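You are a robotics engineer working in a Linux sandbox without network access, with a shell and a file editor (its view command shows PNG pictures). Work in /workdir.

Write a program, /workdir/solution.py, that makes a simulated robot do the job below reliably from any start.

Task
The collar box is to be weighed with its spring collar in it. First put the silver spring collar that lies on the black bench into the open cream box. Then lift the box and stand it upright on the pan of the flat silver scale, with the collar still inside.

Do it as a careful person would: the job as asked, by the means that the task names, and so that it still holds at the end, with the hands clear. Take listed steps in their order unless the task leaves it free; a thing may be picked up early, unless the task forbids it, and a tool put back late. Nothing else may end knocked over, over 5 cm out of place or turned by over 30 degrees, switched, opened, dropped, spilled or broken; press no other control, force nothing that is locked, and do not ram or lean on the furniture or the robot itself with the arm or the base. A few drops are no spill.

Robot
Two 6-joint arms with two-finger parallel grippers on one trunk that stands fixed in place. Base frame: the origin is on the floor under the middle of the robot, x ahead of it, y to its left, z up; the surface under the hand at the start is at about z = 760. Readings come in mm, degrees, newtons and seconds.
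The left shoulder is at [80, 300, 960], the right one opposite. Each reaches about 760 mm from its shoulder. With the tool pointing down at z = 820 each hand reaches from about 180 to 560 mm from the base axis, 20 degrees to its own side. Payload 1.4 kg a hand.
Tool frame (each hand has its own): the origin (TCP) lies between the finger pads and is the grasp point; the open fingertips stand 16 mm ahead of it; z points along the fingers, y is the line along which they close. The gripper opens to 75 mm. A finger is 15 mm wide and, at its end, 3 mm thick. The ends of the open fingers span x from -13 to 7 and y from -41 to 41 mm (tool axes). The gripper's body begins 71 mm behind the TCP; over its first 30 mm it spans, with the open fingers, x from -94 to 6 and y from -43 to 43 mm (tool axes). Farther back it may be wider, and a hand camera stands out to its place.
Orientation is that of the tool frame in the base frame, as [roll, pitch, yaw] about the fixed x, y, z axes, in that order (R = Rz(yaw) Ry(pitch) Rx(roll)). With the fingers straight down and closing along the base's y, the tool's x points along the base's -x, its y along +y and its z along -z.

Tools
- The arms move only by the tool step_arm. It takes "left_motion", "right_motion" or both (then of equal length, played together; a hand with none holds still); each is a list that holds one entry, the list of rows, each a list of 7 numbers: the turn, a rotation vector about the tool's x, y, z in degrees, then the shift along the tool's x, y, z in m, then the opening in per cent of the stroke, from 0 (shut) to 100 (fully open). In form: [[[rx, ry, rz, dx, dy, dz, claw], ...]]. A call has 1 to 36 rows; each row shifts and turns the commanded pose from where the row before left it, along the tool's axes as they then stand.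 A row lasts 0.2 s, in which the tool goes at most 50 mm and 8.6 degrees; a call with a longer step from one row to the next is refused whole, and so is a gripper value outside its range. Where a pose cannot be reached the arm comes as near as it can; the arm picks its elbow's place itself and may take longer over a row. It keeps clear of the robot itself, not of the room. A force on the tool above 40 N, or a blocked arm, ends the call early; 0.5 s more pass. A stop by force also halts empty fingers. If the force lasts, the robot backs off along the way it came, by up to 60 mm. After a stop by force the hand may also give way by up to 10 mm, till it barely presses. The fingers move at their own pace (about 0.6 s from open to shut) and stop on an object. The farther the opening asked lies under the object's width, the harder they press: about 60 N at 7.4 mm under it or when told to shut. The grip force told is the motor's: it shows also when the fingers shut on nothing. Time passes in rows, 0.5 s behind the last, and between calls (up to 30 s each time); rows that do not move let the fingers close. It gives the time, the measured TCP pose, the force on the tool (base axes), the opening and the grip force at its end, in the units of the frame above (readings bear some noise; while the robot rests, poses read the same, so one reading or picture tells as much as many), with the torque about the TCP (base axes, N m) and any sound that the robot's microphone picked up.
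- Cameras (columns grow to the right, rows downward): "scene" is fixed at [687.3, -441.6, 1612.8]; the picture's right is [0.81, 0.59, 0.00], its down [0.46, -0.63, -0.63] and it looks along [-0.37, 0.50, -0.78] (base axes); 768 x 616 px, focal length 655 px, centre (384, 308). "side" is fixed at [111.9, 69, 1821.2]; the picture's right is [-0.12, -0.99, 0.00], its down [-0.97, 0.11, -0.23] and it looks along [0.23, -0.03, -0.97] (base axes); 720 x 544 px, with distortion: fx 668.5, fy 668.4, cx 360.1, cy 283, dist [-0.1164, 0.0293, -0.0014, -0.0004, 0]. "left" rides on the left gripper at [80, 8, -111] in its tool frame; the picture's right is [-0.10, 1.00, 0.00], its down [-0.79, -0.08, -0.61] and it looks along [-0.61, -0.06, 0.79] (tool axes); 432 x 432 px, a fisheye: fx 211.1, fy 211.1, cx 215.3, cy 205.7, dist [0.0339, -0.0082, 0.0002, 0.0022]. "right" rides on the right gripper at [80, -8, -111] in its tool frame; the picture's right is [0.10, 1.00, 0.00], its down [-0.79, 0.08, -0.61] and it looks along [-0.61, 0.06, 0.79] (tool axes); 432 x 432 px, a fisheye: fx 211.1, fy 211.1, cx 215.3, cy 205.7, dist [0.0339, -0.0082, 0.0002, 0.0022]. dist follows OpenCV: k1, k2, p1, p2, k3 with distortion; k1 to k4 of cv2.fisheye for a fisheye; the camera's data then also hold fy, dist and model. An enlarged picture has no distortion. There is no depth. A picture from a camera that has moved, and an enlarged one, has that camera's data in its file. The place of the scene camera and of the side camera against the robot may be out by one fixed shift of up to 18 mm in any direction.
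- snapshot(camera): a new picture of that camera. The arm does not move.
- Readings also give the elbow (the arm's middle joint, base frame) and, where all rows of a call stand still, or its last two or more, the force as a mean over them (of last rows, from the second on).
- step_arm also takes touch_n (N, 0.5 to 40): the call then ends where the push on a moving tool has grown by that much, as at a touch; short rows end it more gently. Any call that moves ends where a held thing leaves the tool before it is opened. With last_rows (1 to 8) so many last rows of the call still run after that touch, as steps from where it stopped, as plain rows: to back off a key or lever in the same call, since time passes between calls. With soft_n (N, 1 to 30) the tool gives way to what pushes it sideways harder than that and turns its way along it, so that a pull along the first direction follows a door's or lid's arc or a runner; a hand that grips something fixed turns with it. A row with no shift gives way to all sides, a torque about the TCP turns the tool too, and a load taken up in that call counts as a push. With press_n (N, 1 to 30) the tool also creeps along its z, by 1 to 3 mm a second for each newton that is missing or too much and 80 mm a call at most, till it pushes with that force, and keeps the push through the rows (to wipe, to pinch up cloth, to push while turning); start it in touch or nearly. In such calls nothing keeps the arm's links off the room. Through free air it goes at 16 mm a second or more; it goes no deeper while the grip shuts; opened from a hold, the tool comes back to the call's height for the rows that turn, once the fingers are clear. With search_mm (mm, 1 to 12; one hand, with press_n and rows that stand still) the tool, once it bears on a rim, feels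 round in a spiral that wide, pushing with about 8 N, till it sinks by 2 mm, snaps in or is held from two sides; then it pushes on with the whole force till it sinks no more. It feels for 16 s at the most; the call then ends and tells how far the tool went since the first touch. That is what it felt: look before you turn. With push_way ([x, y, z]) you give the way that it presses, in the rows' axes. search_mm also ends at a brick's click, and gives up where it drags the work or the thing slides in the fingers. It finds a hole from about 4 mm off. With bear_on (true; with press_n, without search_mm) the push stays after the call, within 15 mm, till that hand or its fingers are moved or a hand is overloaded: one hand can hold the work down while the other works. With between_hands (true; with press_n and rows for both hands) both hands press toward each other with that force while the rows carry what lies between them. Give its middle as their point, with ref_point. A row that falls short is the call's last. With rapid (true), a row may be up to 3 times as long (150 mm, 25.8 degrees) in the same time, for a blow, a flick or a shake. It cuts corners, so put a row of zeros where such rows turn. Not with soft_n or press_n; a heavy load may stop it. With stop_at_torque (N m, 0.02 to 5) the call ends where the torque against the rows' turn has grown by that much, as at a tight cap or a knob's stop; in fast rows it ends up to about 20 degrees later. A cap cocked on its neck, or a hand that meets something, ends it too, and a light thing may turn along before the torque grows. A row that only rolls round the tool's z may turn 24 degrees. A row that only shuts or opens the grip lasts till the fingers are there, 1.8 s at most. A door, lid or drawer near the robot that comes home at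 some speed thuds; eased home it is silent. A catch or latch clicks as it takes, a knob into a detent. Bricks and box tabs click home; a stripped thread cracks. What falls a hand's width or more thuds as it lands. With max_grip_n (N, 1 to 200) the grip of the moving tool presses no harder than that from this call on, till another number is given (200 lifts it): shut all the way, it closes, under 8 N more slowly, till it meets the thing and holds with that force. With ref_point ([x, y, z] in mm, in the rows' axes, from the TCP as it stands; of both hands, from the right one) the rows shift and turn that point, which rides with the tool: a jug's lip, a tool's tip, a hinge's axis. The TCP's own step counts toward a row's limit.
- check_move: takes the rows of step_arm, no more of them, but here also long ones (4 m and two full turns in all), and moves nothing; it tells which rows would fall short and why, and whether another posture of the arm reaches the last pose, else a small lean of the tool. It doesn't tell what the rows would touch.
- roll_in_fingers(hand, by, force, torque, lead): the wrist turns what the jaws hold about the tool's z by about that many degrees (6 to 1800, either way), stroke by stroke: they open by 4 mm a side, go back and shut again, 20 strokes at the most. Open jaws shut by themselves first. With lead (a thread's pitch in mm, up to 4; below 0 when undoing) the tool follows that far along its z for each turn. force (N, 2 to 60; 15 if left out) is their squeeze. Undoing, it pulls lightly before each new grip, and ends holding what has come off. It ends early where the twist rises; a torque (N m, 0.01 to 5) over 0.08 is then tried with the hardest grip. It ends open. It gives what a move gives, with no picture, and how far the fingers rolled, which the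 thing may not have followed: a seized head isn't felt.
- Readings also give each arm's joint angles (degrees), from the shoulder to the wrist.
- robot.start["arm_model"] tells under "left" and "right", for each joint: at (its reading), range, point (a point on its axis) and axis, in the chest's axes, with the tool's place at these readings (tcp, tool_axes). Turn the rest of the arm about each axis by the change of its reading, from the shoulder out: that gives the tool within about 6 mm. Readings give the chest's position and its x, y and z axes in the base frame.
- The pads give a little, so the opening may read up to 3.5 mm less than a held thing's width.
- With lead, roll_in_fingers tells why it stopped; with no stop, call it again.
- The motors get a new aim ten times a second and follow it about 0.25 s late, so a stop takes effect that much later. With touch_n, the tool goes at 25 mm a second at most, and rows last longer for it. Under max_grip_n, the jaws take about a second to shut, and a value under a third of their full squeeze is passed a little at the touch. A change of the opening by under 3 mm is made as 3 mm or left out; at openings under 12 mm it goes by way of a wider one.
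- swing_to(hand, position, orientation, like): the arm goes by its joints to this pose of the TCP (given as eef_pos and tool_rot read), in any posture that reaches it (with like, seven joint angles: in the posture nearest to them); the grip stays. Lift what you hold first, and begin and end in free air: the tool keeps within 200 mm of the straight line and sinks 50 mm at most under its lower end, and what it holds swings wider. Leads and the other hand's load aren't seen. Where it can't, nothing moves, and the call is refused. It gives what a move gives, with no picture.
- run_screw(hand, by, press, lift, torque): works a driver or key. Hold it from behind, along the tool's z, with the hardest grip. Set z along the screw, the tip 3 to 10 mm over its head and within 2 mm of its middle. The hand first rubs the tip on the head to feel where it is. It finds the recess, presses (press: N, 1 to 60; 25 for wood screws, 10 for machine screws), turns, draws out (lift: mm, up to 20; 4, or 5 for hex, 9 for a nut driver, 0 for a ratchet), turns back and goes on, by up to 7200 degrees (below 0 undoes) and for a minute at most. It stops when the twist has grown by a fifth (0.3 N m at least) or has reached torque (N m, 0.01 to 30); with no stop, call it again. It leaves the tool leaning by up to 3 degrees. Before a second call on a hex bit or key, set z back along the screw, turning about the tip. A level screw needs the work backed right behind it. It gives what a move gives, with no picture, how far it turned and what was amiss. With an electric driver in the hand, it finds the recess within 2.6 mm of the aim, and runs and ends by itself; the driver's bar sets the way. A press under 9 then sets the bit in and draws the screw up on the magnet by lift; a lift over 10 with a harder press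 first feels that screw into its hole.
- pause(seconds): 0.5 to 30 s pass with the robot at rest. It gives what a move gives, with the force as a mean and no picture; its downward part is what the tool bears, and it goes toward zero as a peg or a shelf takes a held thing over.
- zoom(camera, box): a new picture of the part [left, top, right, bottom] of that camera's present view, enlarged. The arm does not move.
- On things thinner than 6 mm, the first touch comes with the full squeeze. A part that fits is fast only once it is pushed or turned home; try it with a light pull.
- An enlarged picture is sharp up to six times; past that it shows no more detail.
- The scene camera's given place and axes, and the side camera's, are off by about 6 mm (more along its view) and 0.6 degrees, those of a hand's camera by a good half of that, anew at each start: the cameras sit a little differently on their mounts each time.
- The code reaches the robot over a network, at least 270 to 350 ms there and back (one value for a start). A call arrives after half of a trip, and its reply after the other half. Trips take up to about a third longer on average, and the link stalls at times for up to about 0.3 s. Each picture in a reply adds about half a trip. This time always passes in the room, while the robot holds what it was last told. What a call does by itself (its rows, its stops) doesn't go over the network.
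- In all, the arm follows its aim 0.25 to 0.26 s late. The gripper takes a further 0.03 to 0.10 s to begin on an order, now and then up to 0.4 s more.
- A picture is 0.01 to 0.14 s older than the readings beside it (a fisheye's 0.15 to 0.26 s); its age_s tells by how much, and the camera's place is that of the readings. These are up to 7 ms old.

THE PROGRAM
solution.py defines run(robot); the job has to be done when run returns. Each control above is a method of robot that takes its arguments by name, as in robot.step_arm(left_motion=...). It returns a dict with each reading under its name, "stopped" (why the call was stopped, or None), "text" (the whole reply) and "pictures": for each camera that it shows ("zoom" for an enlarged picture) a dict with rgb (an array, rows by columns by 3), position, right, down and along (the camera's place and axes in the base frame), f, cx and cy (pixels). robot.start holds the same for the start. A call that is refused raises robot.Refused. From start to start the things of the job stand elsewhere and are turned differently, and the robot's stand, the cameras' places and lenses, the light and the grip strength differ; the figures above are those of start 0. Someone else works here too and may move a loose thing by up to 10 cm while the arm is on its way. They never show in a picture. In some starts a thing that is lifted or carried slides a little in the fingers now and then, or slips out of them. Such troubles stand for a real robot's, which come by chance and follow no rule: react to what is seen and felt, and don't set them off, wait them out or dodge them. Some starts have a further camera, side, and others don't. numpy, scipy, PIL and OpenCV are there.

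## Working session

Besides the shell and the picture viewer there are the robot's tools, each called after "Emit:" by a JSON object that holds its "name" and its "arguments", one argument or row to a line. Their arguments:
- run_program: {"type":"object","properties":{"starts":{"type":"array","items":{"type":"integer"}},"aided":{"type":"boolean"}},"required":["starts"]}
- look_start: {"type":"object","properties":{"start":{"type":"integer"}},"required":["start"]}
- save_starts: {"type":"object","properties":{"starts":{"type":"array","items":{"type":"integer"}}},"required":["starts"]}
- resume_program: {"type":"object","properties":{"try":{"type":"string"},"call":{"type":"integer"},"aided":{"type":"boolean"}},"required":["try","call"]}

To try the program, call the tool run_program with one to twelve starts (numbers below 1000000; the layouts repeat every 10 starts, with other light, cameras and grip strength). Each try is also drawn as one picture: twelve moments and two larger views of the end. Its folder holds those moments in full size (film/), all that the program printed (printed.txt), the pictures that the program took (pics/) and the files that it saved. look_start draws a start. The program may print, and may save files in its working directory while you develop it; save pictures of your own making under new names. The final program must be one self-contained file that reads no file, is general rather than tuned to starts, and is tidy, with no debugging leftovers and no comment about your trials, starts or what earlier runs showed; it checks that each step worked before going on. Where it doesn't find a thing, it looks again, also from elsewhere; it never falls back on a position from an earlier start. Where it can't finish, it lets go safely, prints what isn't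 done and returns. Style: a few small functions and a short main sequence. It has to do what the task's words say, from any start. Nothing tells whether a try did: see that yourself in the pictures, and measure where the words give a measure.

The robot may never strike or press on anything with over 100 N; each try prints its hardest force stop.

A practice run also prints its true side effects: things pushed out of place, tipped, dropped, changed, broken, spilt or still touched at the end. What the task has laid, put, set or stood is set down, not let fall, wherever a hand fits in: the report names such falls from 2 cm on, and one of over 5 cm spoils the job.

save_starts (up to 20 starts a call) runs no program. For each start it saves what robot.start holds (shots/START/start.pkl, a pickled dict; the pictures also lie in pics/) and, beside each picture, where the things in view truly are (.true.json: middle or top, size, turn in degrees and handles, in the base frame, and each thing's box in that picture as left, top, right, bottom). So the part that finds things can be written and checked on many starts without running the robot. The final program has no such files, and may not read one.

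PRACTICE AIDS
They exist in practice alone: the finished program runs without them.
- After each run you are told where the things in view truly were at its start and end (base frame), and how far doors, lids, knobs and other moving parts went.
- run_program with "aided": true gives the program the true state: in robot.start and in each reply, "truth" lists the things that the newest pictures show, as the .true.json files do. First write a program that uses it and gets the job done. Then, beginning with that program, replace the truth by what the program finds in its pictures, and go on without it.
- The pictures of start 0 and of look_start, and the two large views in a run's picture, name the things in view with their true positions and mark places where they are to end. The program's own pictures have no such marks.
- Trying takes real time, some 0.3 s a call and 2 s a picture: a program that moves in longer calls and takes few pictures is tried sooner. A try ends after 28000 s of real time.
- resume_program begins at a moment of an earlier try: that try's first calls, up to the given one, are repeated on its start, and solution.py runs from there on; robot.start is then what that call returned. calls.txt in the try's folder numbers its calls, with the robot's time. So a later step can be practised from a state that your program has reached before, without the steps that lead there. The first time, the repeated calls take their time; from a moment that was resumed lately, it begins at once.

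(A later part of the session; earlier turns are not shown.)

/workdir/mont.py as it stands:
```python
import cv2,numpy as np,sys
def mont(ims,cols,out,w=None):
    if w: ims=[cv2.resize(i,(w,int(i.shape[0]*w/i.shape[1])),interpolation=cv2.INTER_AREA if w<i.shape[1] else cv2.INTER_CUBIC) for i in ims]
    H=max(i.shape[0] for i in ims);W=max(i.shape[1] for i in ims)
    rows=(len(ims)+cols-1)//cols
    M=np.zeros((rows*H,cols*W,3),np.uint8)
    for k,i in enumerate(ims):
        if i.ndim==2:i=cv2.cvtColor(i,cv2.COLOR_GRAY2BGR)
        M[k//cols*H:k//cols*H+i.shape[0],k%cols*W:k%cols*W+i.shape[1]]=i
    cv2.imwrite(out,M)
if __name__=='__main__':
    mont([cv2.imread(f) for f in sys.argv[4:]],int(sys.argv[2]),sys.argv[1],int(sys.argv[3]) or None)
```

View /workdir/v/a.png

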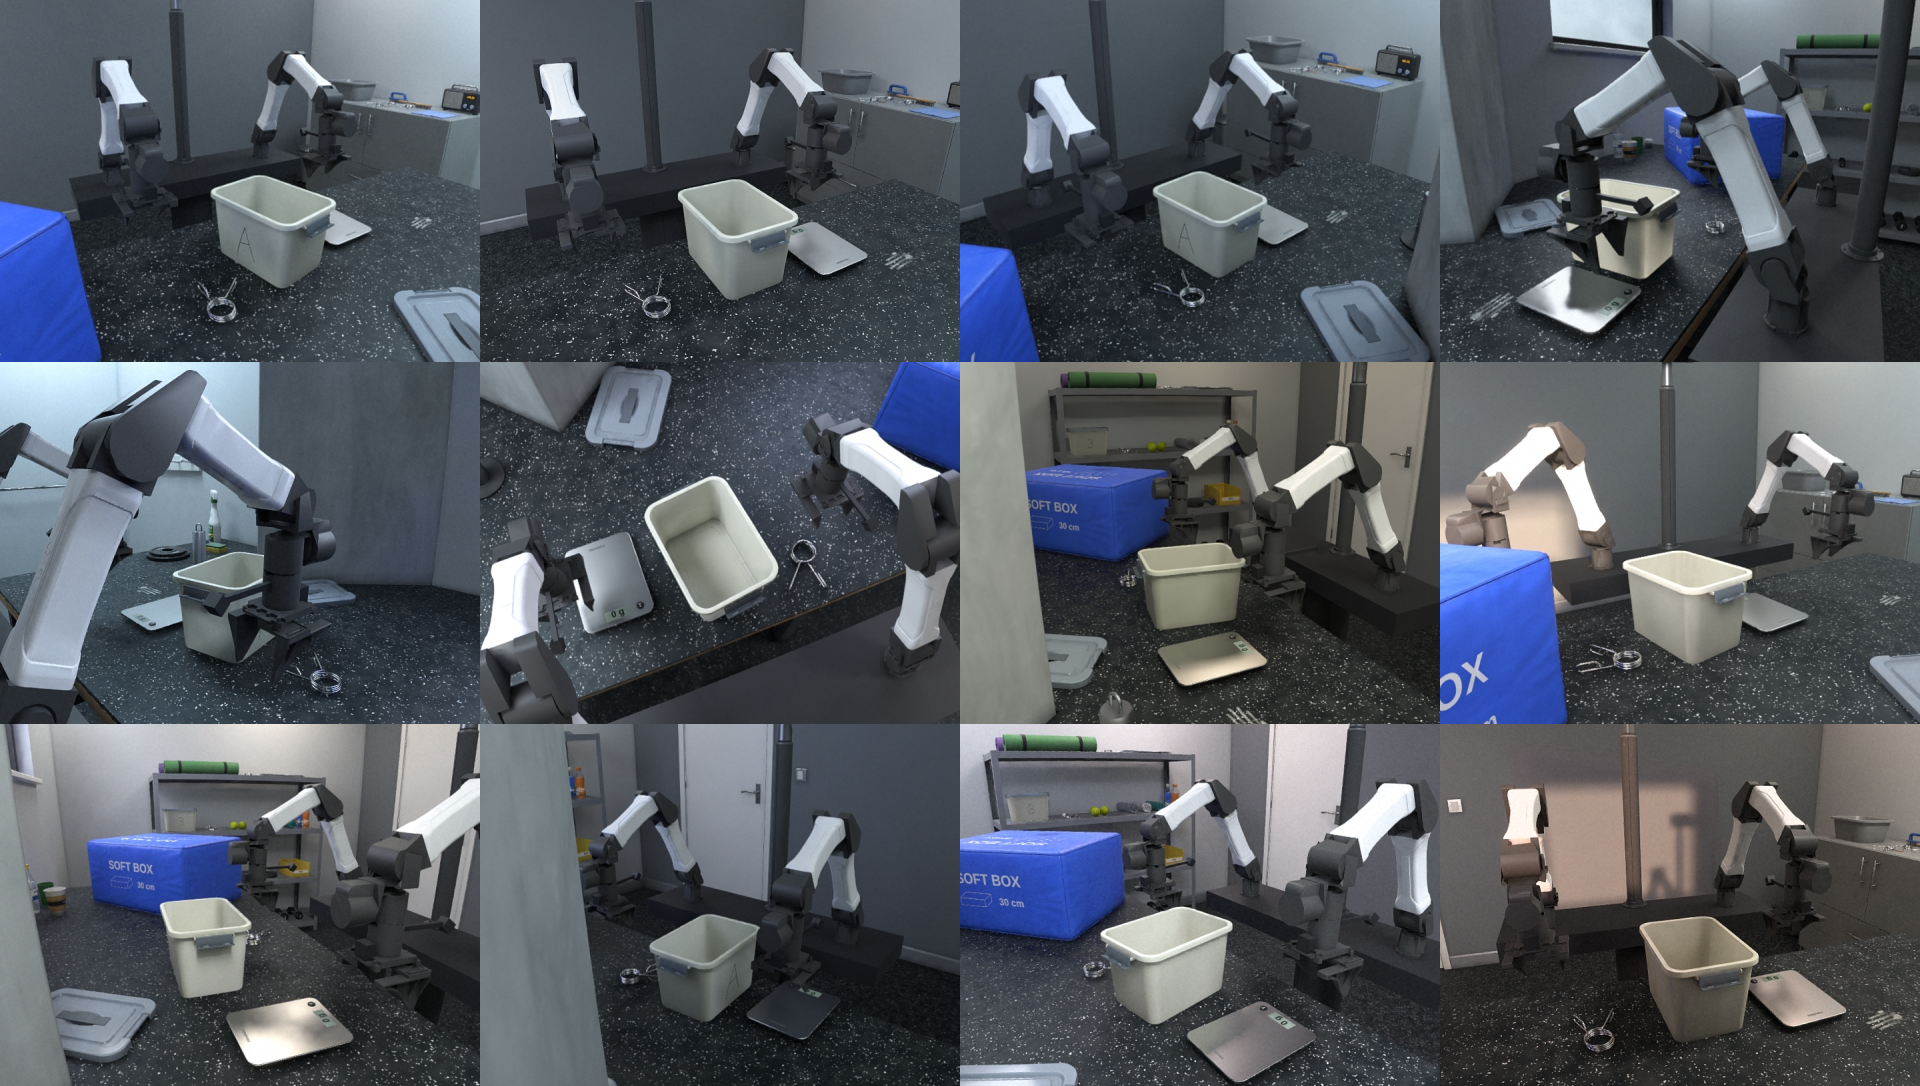

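View /workdir/v/b.png

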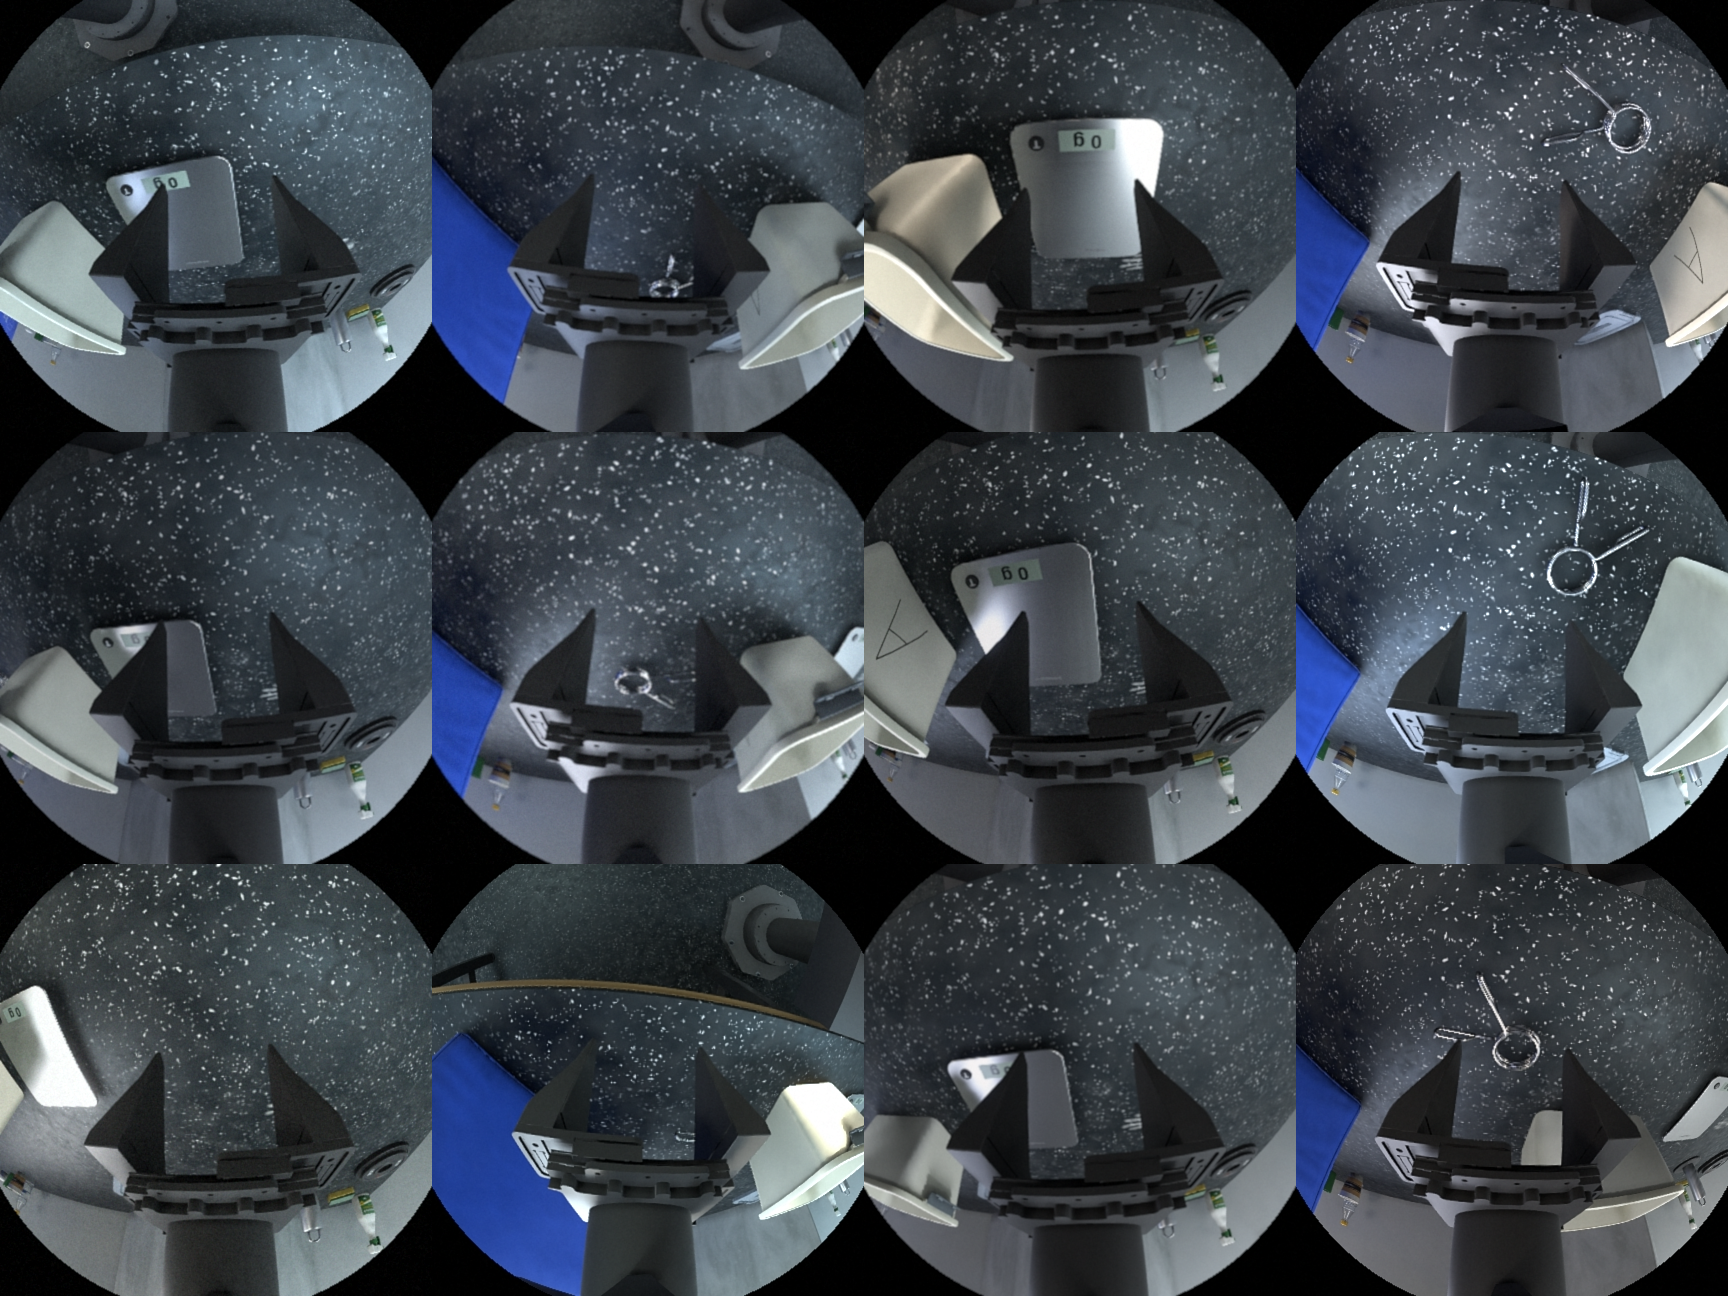

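```bash
cd /workdir; cat > solution.py <<'E'
import numpy as np, pickle, cv2
def proj(c,P):
    d=np.array(P,float)-c['position']
    z=d@c['along']
    return np.array([c['cx']+c['f']*(d@c['right'])/z,c['cy']+c['f']*(d@c['down'])/z]),z
def run(robot):
    s=robot.start
    T={t['name']+('_top' if 'top' in t else ''):t for t in s['truth']} if isinstance(s['truth'],list) else print(s['truth'])
    out={}
    for cam in ('scene','side'):
        c=s['pictures'][cam]
        for n,P,r in (('collar',T['spring collar']['centre'],100),('box',T['A-marked box']['centre'],200),('scale',T['kitchen scale']['centre'],160),('hand',np.array(s['right_eef_pos'])+[0,0,110],180)):
            p,z=proj(c,P); h=r*c['f']/z
            try:
                o=robot.zoom(camera=cam,box=[int(p[0]-h),int(p[1]-h),int(p[0]+h),int(p[1]+h)])
                out[cam+'_'+n]=o['pictures']['zoom']
                print(cam,n,{k:(v if k!='rgb' else v.shape) for k,v in o['pictures']['zoom'].items()},o.get('clock'))
            except robot.Refused as e: print('refused',e)
    o=robot.zoom(camera='right',box=[116,60,316,260]);out['right']=o['pictures']['zoom']
    print({k:(v if k!='rgb' else v.shape) for k,v in o['pictures']['zoom'].items()},o['text'])
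    for rows in ([[0,0,0,0,0,-.03,100]]*5,[[0,0,0,0,0,0,100]]*2,[[0,0,0,0,0,0,100]]*2,[[0,0,0,0,0,0.005,100]]*2,[[0,0,0,0,0,-0.005,100]]*2):
        o=robot.step_arm(right_motion=[rows]); print(o['text'],list(o['pictures']))
    o=robot.check_move(right_motion=[[[0,0,0,-.3,0,0,100]]]);print(o)
    pickle.dump((s,out),open('z.pkl','wb'))
E
```

```text
(no output)
```

Emit:
{"name": "run_program", "arguments": {
  "starts": [2,5],
  "aided": true
}}

```text
start 2: the program ran to its end; ended at 12 s after 15 calls; force stops 0; side effects: none; picture: runs/002_start2/film.png
truly, at the start (base frame, mm): spring collar middle [503.0, -215.0, 771.0], turned 180.0 degrees; A-marked box top [476.0, 19.0, 763.0], turned 180.0 degrees; A-marked box middle [476.0, 19.0, 848.0], turned 180.0 degrees; kitchen scale pan top [548.0, 255.0, 778.0], turned -90.0 degrees; kitchen scale tare button middle [444.0, 200.0, 779.0], slid to -0.0 (shut 0.0, open 2.0); kitchen scale middle [530.0, 255.0, 769.0], turned -90.0 degrees; collar grip middle [523.0, -201.0, 775.0], turned to -0.0 degrees (shut 0.0, open 40.0); grey latch tongue middle [326.0, 20.0, 904.0], turned to 0.0 degrees (shut 0.0, open 20.0); A-marked box front latch middle [617.0, 18.0, 911.0], turned to 165.0 degrees (shut 0.0, open 165.0); grey latch tongue middle [626.0, 18.0, 904.0], turned to 0.0 degrees (shut 0.0, open 20.0)
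truly, at the end (base frame, mm): spring collar middle [503.0, -215.0, 771.0], turned 180.0 degrees; A-marked box top [476.0, 19.0, 763.0], turned 180.0 degrees; A-marked box middle [476.0, 19.0, 848.0], turned 180.0 degrees; kitchen scale pan top [548.0, 255.0, 778.0], turned -90.0 degrees; kitchen scale tare button middle [444.0, 200.0, 779.0], slid to -0.0 (shut 0.0, open 2.0); kitchen scale middle [530.0, 255.0, 769.0], turned -90.0 degrees; collar grip middle [523.0, -201.0, 775.0], turned to -0.0 degrees (shut 0.0, open 40.0); A-marked box rear latch middle [335.0, 20.0, 911.0], turned to 165.0 degrees (shut 0.0, open 165.0); grey latch tongue middle [326.0, 20.0, 904.0], turned to 0.0 degrees (shut 0.0, open 20.0); A-marked box front latch middle [617.0, 18.0, 911.0], turned to 165.0 degrees (shut 0.0, open 165.0); grey latch tongue middle [626.0, 18.0, 904.0], turned to 0.0 degrees (shut 0.0, open 20.0)
truly, parts that move: kitchen scale tare button slides from 0 (shut) to 2 (open) mm: -0 at the start, -0 to -0 on the way, -0 at the end; collar grip turns from 0 (shut) to 40 (open) degrees: -0 at the start, -0 to -0 on the way, -0 at the end; grey latch tongue turns from 0 (shut) to 20 (open) degrees: 0 at the start, 0 to 0 on the way, 0 at the end; A-marked box front latch turns from 0 (shut) to 165 (open) degrees: 165 at the start, 165 to 165 on the way, 165 at the end; grey latch tongue turns from 0 (shut) to 20 (open) degrees: 0 at the start, 0 to 0 on the way, 0 at the end; A-marked box rear latch turns from 0 (shut) to 165 (open) degrees: 165 at the start, 165 to 165 on the way, 165 at the end
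2]
left_elbow: [197.8, 301.0, 1195.9]
right_eef_pos: [396.5, -299.0, 1009.1]
right_tool_rot: [179.8, 0.2, -179.5]
right_force: [-1.1, -0.1, -2.4]
right_wrist_torque: [0.0, -0.06, -0.01]
right_width: 75.0
right_gripper_force: 0.1
right_joint angles: [0.1, 25.2, 0.0, 67.0, 87.6, 89.8, -0.4]
right_elbow: [191.9, -300.0, 1199.0]
right joints allow a turn about the tool's z of: [120.0, -120.0]
chest position: [0.2, -0.0, 960.0]
chest axes: [[1.0, 0.0, 0.0], [0.0, 1.0, 0.0], [0.0, 0.0, 1.0]] []
{'stopped': None, 'text': 'right hand would fall short: row 1 (row 1: joint 4 at its end (1 is at the shoulder); short by 298.0 mm and 0.0 degrees; no clear posture reaches the last pose from here)', 'right hand would fall short': 'row 1 (row 1: joint 4 at its end (1 is at the shoulder); short by 298.0 mm and 0.0 degrees; no clear posture reaches the last pose from here)', 'truth': [{'name': 'spring collar', 'centre': [503.0, -215.0, 771.0], 'size': [126.0, 78.0, 23.0], 'yaw': 180.0, 'tilt': 0, 'foot_top_z': [759.0, 783.0]}, {'name': 'A-marked box', 'top': [476.0, 19.0, 763.0], 'size': [217.0, 142.0], 'yaw': 180.0}, {'name': 'A-marked box', 'centre': [476.0, 19.0, 848.0], 'size': [283.0, 196.0, 177.0], 'yaw': 180.0, 'tilt': 0, 'foot_top_z': [760.0, 937.0]}, {'name': 'kitchen scale pan', 'top': [548.0, 255.0, 778.0], 'size': [146.0, 140.0], 'yaw': -90.0}, {'name': 'kitchen scale tare button', 'centre': [444.0, 200.0, 779.0], 'handles': [[444.0, 200.0, 781.0]], 'moves': 'slides', 'axis': [0.0, 0.0, -1.0], 'now': -0.0, 'shut_open': [0.0, 2.0]}, {'name': 'kitchen scale', 'centre': [530.0, 255.0, 769.0], 'size': [170.0, 220.0, 18.0], 'yaw': -90.0, 'tilt': 0, 'foot_top_z': [760.0, 778.0]}, {'name': 'collar grip', 'centre': [523.0, -201.0, 775.0], 'handles': [[458.0, -170.0, 771.0]], 'moves':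 'turns', 'axis': [0.0, 0.0, 1.0], 'pivot': [533.0, -207.0, 774.0], 'now': -0.0, 'shut_open': [0.0, 40.0]}, {'name': 'grey latch tongue', 'centre': [326.0, 20.0, 904.0], 'moves': 'turns', 'axis': [-0.01, -1.0, 0.0], 'pivot': [331.0, 20.0, 902.0], 'now': 0.0, 'shut_open': [0.0, 20.0]}, {'name': 'A-marked box front latch', 'centre': [617.0, 18.0, 911.0], 'handles': [[616.0, 18.0, 901.0]], 'moves': 'turns', 'axis': [0.01, 1.0, 0.0], 'pivot': [614.0, 18.0, 922.0], 'now': 165.0, 'shut_open': [0.0, 165.0]}, {'name': 'grey latch tongue', 'centre': [626.0, 18.0, 904.0], 'moves': 'turns', 'axis': [0.01, 1.0, 0.0], 'pivot': [621.0, 18.0, 902.0], 'now': 0.0, 'shut_open': [0.0, 20.0]}], 'pictures': {}}

start 5: the program ran to its end; ended at 13 s after 15 calls; force stops 0; side effects: none; picture: runs/002_start5/film.png
truly, at the start (base frame, mm): spring collar middle [585.0, -275.0, 771.0], turned 73.0 degrees; A-marked box top [612.0, -34.0, 763.0], turned 12.0 degrees; A-marked box middle [612.0, -34.0, 848.0], turned 12.0 degrees; kitchen scale pan top [579.0, 190.0, 778.0], turned -90.0 degrees; kitchen scale tare button middle [475.0, 135.0, 779.0], slid to -0.0 (shut 0.0, open 2.0); collar grip middle [592.0, -298.0, 775.0], turned to -0.0 degrees (shut 0.0, open 40.0); kitchen scale middle [561.0, 190.0, 769.0], turned -90.0 degrees; grey latch tongue middle [465.0, -65.0, 904.0], turned to 0.0 degrees (shut 0.0, open 20.0); A-marked box front latch middle [474.0, -63.0, 911.0], turned to 165.0 degrees (shut 0.0, open 165.0)
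truly, at the end (base frame, mm): spring collar middle [585.0, -275.0, 771.0], turned 73.0 degrees; A-marked box middle [612.0, -34.0, 848.0], turned 12.0 degrees; kitchen scale pan top [579.0, 190.0, 778.0], turned -90.0 degrees; kitchen scale tare button middle [475.0, 135.0, 779.0], slid to -0.0 (shut 0.0, open 2.0); kitchen scale middle [561.0, 190.0, 769.0], turned -90.0 degrees; grey latch tongue middle [465.0, -65.0, 904.0], turned to 0.0 degrees (shut 0.0, open 20.0); A-marked box front latch middle [474.0, -63.0, 911.0], turned to 165.0 degrees (shut 0.0, open 165.0); collar grip middle [592.0, -298.0, 775.0], turned to -0.0 degrees (shut 0.0, open 40.0)
truly, parts that move: kitchen scale tare button slides from 0 (shut) to 2 (open) mm: -0 at the start, -0 to -0 on the way, -0 at the end; collar grip turns from 0 (shut) to 40 (open) degrees: -0 at the start, -0 to -0 on the way, -0 at the end; grey latch tongue turns from 0 (shut) to 20 (open) degrees: 0 at the start, 0 to 0 on the way, 0 at the end; A-marked box front latch turns from 0 (shut) to 165 (open) degrees: 165 at the start, 165 to 165 on the way, 165 at the end
 -179.9]
left_force: [0.1, -0.1, -0.3]
left_wrist_torque: [0.0, 0.0, 0.0]
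left_width: 75.0
left_gripper_force: 0.0
left_joint angles: [-0.4, 26.7, 0.0, 93.1, 60.1, 89.7, -0.3]
left_elbow: [197.8, 301.0, 1196.0]
right_eef_pos: [396.0, -300.8, 1010.7]
right_tool_rot: [179.7, 0.5, -179.8]
right_force: [3.7, 1.1, 1.0]
right_wrist_torque: [0.05, 0.04, 0.03]
right_width: 75.0
right_gripper_force: 0.0
right_joint angles: [-0.2, 24.9, 0.0, 67.0, 87.6, 89.7, -0.4]
right_elbow: [191.2, -299.9, 1200.1]
right joints allow a turn about the tool's z of: [120.0, -120.0]
chest position: [-0.0, 0.1, 960.0]
chest axes: [[1.0, 0.0, 0.0], [0.0, 1.0, 0.0], [0.0, 0.0, 1.0]] []
{'stopped': None, 'text': 'right hand would fall short: row 1 (row 1: joint 4 at its end (1 is at the shoulder); short by 298.0 mm and 0.0 degrees; no clear posture reaches the last pose from here)', 'right hand would fall short': 'row 1 (row 1: joint 4 at its end (1 is at the shoulder); short by 298.0 mm and 0.0 degrees; no clear posture reaches the last pose from here)', 'truth': [{'name': 'spring collar', 'centre': [585.0, -275.0, 771.0], 'size': [126.0, 78.0, 23.0], 'yaw': 73.0, 'tilt': 0, 'foot_top_z': [759.0, 783.0]}, {'name': 'A-marked box', 'top': [612.0, -34.0, 763.0], 'size': [217.0, 142.0], 'yaw': 12.0}, {'name': 'A-marked box', 'centre': [612.0, -34.0, 848.0], 'size': [283.0, 196.0, 177.0], 'yaw': 12.0, 'tilt': 0, 'foot_top_z': [760.0, 937.0]}, {'name': 'kitchen scale pan', 'top': [579.0, 190.0, 778.0], 'size': [146.0, 140.0], 'yaw': -90.0}, {'name': 'kitchen scale tare button', 'centre': [475.0, 135.0, 779.0], 'handles': [[475.0, 135.0, 781.0]], 'moves': 'slides', 'axis': [0.0, 0.0, -1.0], 'now': -0.0, 'shut_open': [0.0, 2.0]}, {'name': 'kitchen scale', 'centre': [561.0, 190.0, 769.0], 'size': [170.0, 220.0, 18.0], 'yaw': -90.0, 'tilt': 0, 'foot_top_z': [760.0, 778.0]}, {'name':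 'grey latch tongue', 'centre': [465.0, -65.0, 904.0], 'moves': 'turns', 'axis': [0.21, -0.98, 0.0], 'pivot': [470.0, -64.0, 902.0], 'now': 0.0, 'shut_open': [0.0, 20.0]}, {'name': 'A-marked box front latch', 'centre': [474.0, -63.0, 911.0], 'handles': [[475.0, -63.0, 901.0]], 'moves': 'turns', 'axis': [0.21, -0.98, 0.0], 'pivot': [477.0, -63.0, 922.0], 'now': 165.0, 'shut_open': [0.0, 165.0]}, {'name': 'collar grip', 'centre': [592.0, -298.0, 775.0], 'handles': [[641.0, -245.0, 771.0]], 'moves': 'turns', 'axis': [0.0, 0.0, 1.0], 'pivot': [584.0, -306.0, 774.0], 'now': -0.0, 'shut_open': [0.0, 40.0]}], 'pictures': {}}
```

```bash
cd /workdir; ls runs/002_start2 runs/002_start2/pics; grep -v "^left\|^chest" runs/002_start2/printed.txt | cut -c1-420 | head -90; cat runs/002_start2/calls.txt | cut -c1-200
```

```text
runs/002_start2:
calls.txt
film
film.png
pics
printed.txt
solution.py
z.pkl

runs/002_start2/pics:
000_left.json
000_left.png
000_right.json
000_right.png
000_scene.json
000_scene.png
000_side.json
000_side.png
001_zoom.json
001_zoom.png
002_zoom.json
002_zoom.png
003_zoom.json
003_zoom.png
004_zoom.json
004_zoom.png
005_zoom.json
005_zoom.png
006_zoom.json
006_zoom.png
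007_zoom.json
007_zoom.png
008_zoom.json
008_zoom.png
scene collar {'position': array([ 723.4,  392.4, 1682.1]), 'right': array([-0.7493,  0.6623,  0.    ]), 'down': array([ 0.5556,  0.6287, -0.5441]), 'along': array([-0.3603, -0.4077, -0.839 ]), 'f': 3353.8, 'cx': 1115.5, 'cy': 336.9, 'age_s': 0.043, 'rgb': (616, 768, 3)} None
scene box {'position': array([ 723.4,  392.4, 1682.1]), 'right': array([-0.7493,  0.6623,  0.    ]), 'down': array([ 0.5556,  0.6287, -0.5441]), 'along': array([-0.3603, -0.4077, -0.839 ]), 'f': 1450.3, 'cx': 479.7, 'cy': 183.1, 'age_s': 0.033, 'rgb': (616, 768, 3)} None
refused 669 is not a number from 0 to 616
scene hand {'position': array([ 723.4,  392.4, 1682.1]), 'right': array([-0.7493,  0.6623,  0.    ]), 'down': array([ 0.5556,  0.6287, -0.5441]), 'along': array([-0.3603, -0.4077, -0.839 ]), 'f': 1670.4, 'cx': 749.5, 'cy': 721.5, 'age_s': 0.034, 'rgb': (616, 768, 3)} None
side collar {'position': array([1096. , -362.2, 1298. ]), 'right': array([0.4748, 0.8801, 0.    ]), 'down': array([ 0.3531, -0.1905, -0.916 ]), 'along': array([-0.8061,  0.4349, -0.4012]), 'f': 1922.4, 'cx': 762.8, 'cy': -370.1, 'age_s': 0.042, 'rgb': (546, 720, 3)} None
side box {'position': array([1096. , -362.2, 1298. ]), 'right': array([0.4748, 0.8801, 0.    ]), 'down': array([ 0.3531, -0.1905, -0.916 ]), 'along': array([-0.8061,  0.4349, -0.4012]), 'f': 1131.6, 'cx': 303.7, 'cy': 107.0, 'age_s': 0.032, 'rgb': (546, 720, 3)} None
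side scale {'position': array([1096. , -362.2, 1298. ]), 'right': array([0.4748, 0.8801, 0.    ]), 'down': array([ 0.3531, -0.1905, -0.916 ]), 'along': array([-0.8061,  0.4349, -0.4012]), 'f': 1531.6, 'cx': -103.4, 'cy': -11.6, 'age_s': 0.023, 'rgb': (546, 720, 3)} None
side hand {'position': array([1096. , -362.2, 1298. ]), 'right': array([0.4748, 0.8801, 0.    ]), 'down': array([ 0.3531, -0.1905, -0.916 ]), 'along': array([-0.8061,  0.4349, -0.4012]), 'f': 1020.8, 'cx': 773.9, 'cy': 243.3, 'age_s': 0.026, 'rgb': (546, 720, 3)} None
{'position': array([ 317.5, -306.8,  994.6]), 'right': array([-0.1088,  0.9941,  0.0018]), 'down': array([0.7841, 0.0847, 0.6148]), 'along': array([ 0.6111,  0.0683, -0.7887]), 'f': 355.3, 'cx': 214.0, 'cy': 323.1, 'age_s': 0.245, 'rgb': (432, 432, 3)} 1.68 times; it has an f, cx and cy of its own
clock: 6.0
right_eef_pos: [397.3, -298.8, 1008.4]
right_tool_rot: [179.8, 0.3, -179.5]
right_force: [-0.4, -0.1, -1.3]
right_wrist_torque: [0.04, -0.02, -0.03]
right_width: 75.0
right_gripper_force: 0.1
right_joint angles: [0.1, 25.4, 0.0, 66.9, 87.5, 89.8, -0.4]
right_elbow: [192.7, -300.1, 1199.1]
right hand out of reach, approached as far as the arm can: row 5 (row 5: joint 4 at its end (1 is at the shoulder); short by 22.0 mm and 0.0 degrees)
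right joints allow a turn about the tool's z of: [120.0, -120.0]
clock: 7.3
right_eef_pos: [397.4, -298.8, 1008.3]
right_tool_rot: [179.8, 0.3, -179.4]
right_force: [-0.6, 0.2, -0.8]
right_mean force: [-0.88, 0.34, -1.41]
right_wrist_torque: [0.01, -0.02, -0.04]
right_width: 75.0
right_gripper_force: 0.1
right_joint angles: [0.2, 25.4, 0.0, 66.9, 87.5, 89.8, -0.4]
right_elbow: [192.7, -300.1, 1199.1]
right joints allow a turn about the tool's z of: [120.0, -120.0]
clock: 8.5
right_eef_pos: [397.4, -298.8, 1008.4]
right_tool_rot: [179.8, 0.3, -179.4]
right_force: [-0.9, 0.6, -1.8]
right_mean force: [-0.65, 0.18, -1.26]
right_wrist_torque: [-0.01, -0.03, -0.01]
right_width: 75.0
right_gripper_force: 0.0
right_joint angles: [0.2, 25.4, 0.0, 66.9, 87.5, 89.8, -0.4]
right_elbow: [192.7, -300.1, 1199.1]
right joints allow a turn about the tool's z of: [120.0, -120.0]
clock: 9.8
right_eef_pos: [397.4, -299.1, 999.1]
right_tool_rot: [179.8, 0.0, -179.5]
right_force: [8.9, 0.6, 2.6]
right_wrist_torque: [0.01, 0.08, -0.05]
right_width: 75.0
right_gripper_force: 0.0
right_joint angles: [0.1, 25.2, 0.0, 69.3, 85.5, 89.8, -0.4]
right_elbow: [191.9, -300.0, 1199.0]
right joints allow a turn about the tool's z of: [120.0, -120.0]
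clock: 11.0
right_eef_pos: [396.5, -299.0, 1009.1]
right_tool_rot: [179.8, 0.2, -179.5]
right_force: [-1.1, -0.1, -2.4]
right_wrist_torque: [0.0, -0.06, -0.01]
right_width: 75.0
right_gripper_force: 0.1
right_joint angles: [0.1, 25.2, 0.0, 67.0, 87.6, 89.8, -0.4]
right_elbow: [191.9, -300.0, 1199.0]
right joints allow a turn about the tool's z of: [120.0, -120.0]
{'stopped': None, 'text': 'right hand would fall short: row 1 (row 1: joint 4 at its end (1 is at the shoulder); short by 298.0 mm and 0.0 degrees; no clear posture reaches the last pose from here)', 'right hand would fall short': 'row 1 (row 1: joint 4 at its end (1 is at the shoulder); short by 298.0 mm and 0.0 degrees; no clear posture reaches the last pose from here)', 'truth': [{'name': 'spring collar', 'centre'
1 0.2 s zoom
2 0.7 s zoom
3 1.6 s zoom
4 2.1 s zoom
5 2.6 s zoom
6 3.1 s zoom
7 3.5 s zoom
8 4.0 s zoom
9 6.0 s step_arm
10 7.3 s step_arm
11 8.5 s step_arm
12 9.8 s step_arm
13 11.0 s step_arm
14 11.4 s check_move
```

```bash
cd /workdir; python3 -c "
import pickle,cv2
from mont import mont
a=pickle.load(open('runs/002_start2/z.pkl','rb'))[1];b=pickle.load(open('runs/002_start5/z.pkl','rb'))[1]
mont([x['rgb'][:,:,::-1] for x in (a['scene_collar'],a['side_collar'],b['side_collar'],a['scene_hand'],a['side_hand'],b['side_hand'])],3,'v/a.png',620)
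"
```

```text
Traceback (most recent call last):
  File "<string>", line 5, in <module>
    mont([x['rgb'][:,:,::-1] for x in (a['scene_collar'],a['side_collar'],b['side_collar'],a['scene_hand'],a['side_hand'],b['side_hand'])],3,'v/a.png',620)
                                                                          ~^^^^^^^^^^^^^^^
KeyError: 'side_collar'
```

View /workdir/v/a.png

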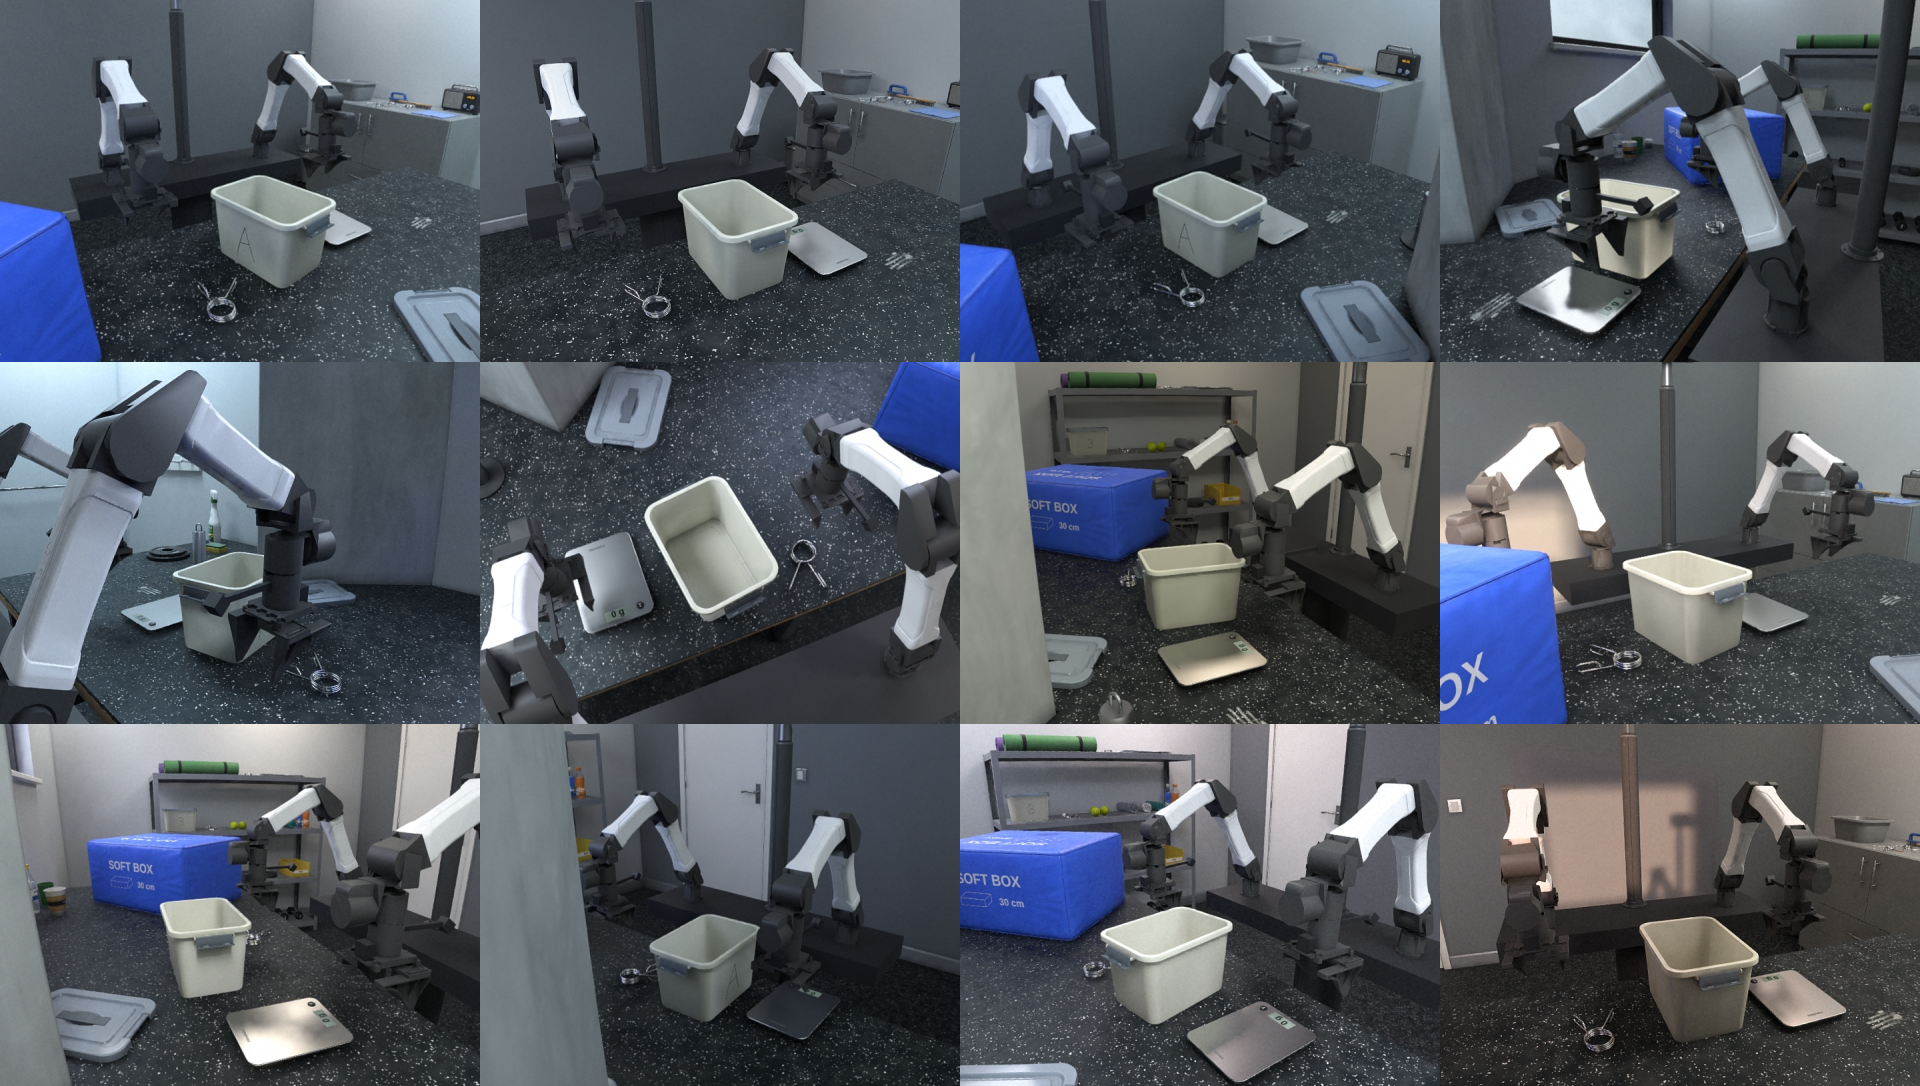

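```bash
cd /workdir; python3 -c "
import pickle,cv2
from mont import mont
a=pickle.load(open('runs/002_start2/z.pkl','rb'))[1];b=pickle.load(open('runs/002_start5/z.pkl','rb'))[1]
print(list(b))
mont([x['rgb'][:,:,::-1] for x in (b['scene_collar'],a['side_collar'],a['side_box'],a['scene_hand'],a['side_hand'],b['side_hand'])],3,'v/c.png',600)
"
```

```text
['scene_collar', 'scene_box', 'scene_scale', 'scene_hand', 'side_box', 'side_scale', 'side_hand', 'right']
```

View /workdir/v/c.png

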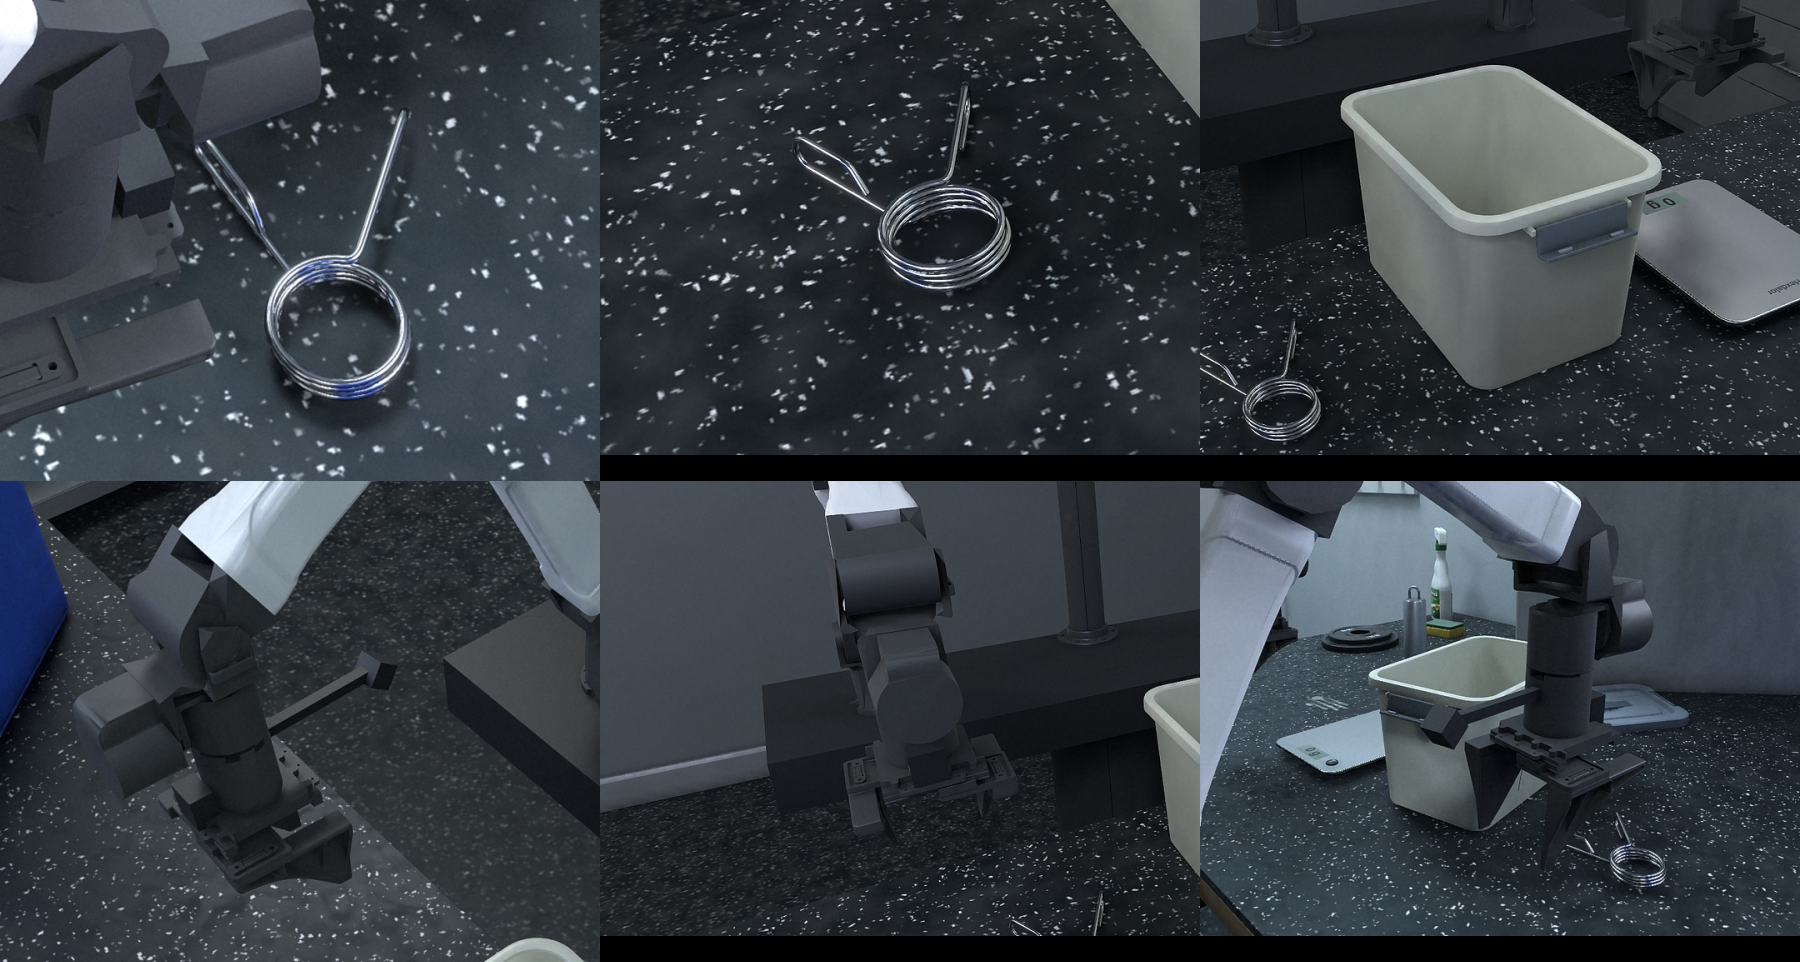

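```bash
cd /workdir; cat > lib.py <<'E'
import numpy as np,cv2,pickle,json,glob
from mont import mont
def project(cam,pts):
    d=np.asarray(pts,float)-cam['position']
    x,y,z=d@cam['right'],d@cam['down'],d@cam['along']
    k=cam.get('dist')
    if cam.get('model')=='fisheye':
        r=np.hypot(x,y)+1e-9;t=np.arctan2(r,z);t2=t*t
        s=t*(1+t2*(k[0]+t2*(k[1]+t2*(k[2]+t2*k[3]))))/r
        u,v=x*s,y*s
    else:
        u,v=x/z,y/z
        if k is not None:
            r2=u*u+v*v;s=1+r2*(k[0]+r2*(k[1]+r2*k[4]))
            u,v=u*s+2*k[2]*u*v+k[3]*(r2+2*u*u),v*s+k[2]*(r2+2*v*v)+2*k[3]*u*v
    return np.stack([cam['cx']+cam['f']*u,cam['cy']+cam.get('fy',cam['f'])*v],-1)
def truth(i):
    T={}
    for f in glob.glob(f'shots/{i}/pics/*.true.json'):
        for t in json.load(open(f))['things']:
            T[t['name']+('_top' if 'top' in t else '')]=t
    return T
def start(i): return pickle.load(open(f'shots/{i}/start.pkl','rb'))
def rect(cam,c,yaw,z,hx,hy,res,grid=10):
    u,v=np.meshgrid(np.arange(-hx,hx+1e-6,res),np.arange(hy,-hy-1e-6,-res))
    a=np.radians(yaw)
    P=np.stack([c[0]+u*np.cos(a)-v*np.sin(a),c[1]+u*np.sin(a)+v*np.cos(a),u*0+z],-1)
    m=project(cam,P).astype(np.float32)
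    im=cv2.remap(cam['rgb'][:,:,::-1],m,None,cv2.INTER_CUBIC)
    if grid:
        for g in range(-(hx//grid)*grid,hx+1,grid):
            for h in range(-(hy//grid)*grid,hy+1,grid):
                cv2.circle(im,(int((g+hx)/res),int((hy-h)/res)),2 if g%50==0 and h%50==0 else 1,(0,0,255) if g==0 or h==0 else (0,200,0),-1)
    return im
E
python3 -c "
from lib import *
a=pickle.load(open('runs/002_start2/z.pkl','rb'))[1];b=pickle.load(open('runs/002_start5/z.pkl','rb'))[1]
T=truth(5);t=T['spring collar'];B=T['A-marked box'];S=T['kitchen scale']
mont([rect(b['scene_collar'],t['centre'],t['yaw'],779,90,90,.3),rect(b['scene_box'],B['centre'],B['yaw'],937,170,130,.5),rect(b['scene_scale'],S['centre'],0,778,130,110,.4)],3,'v/c.png')
"
```

```text
(no output)
```

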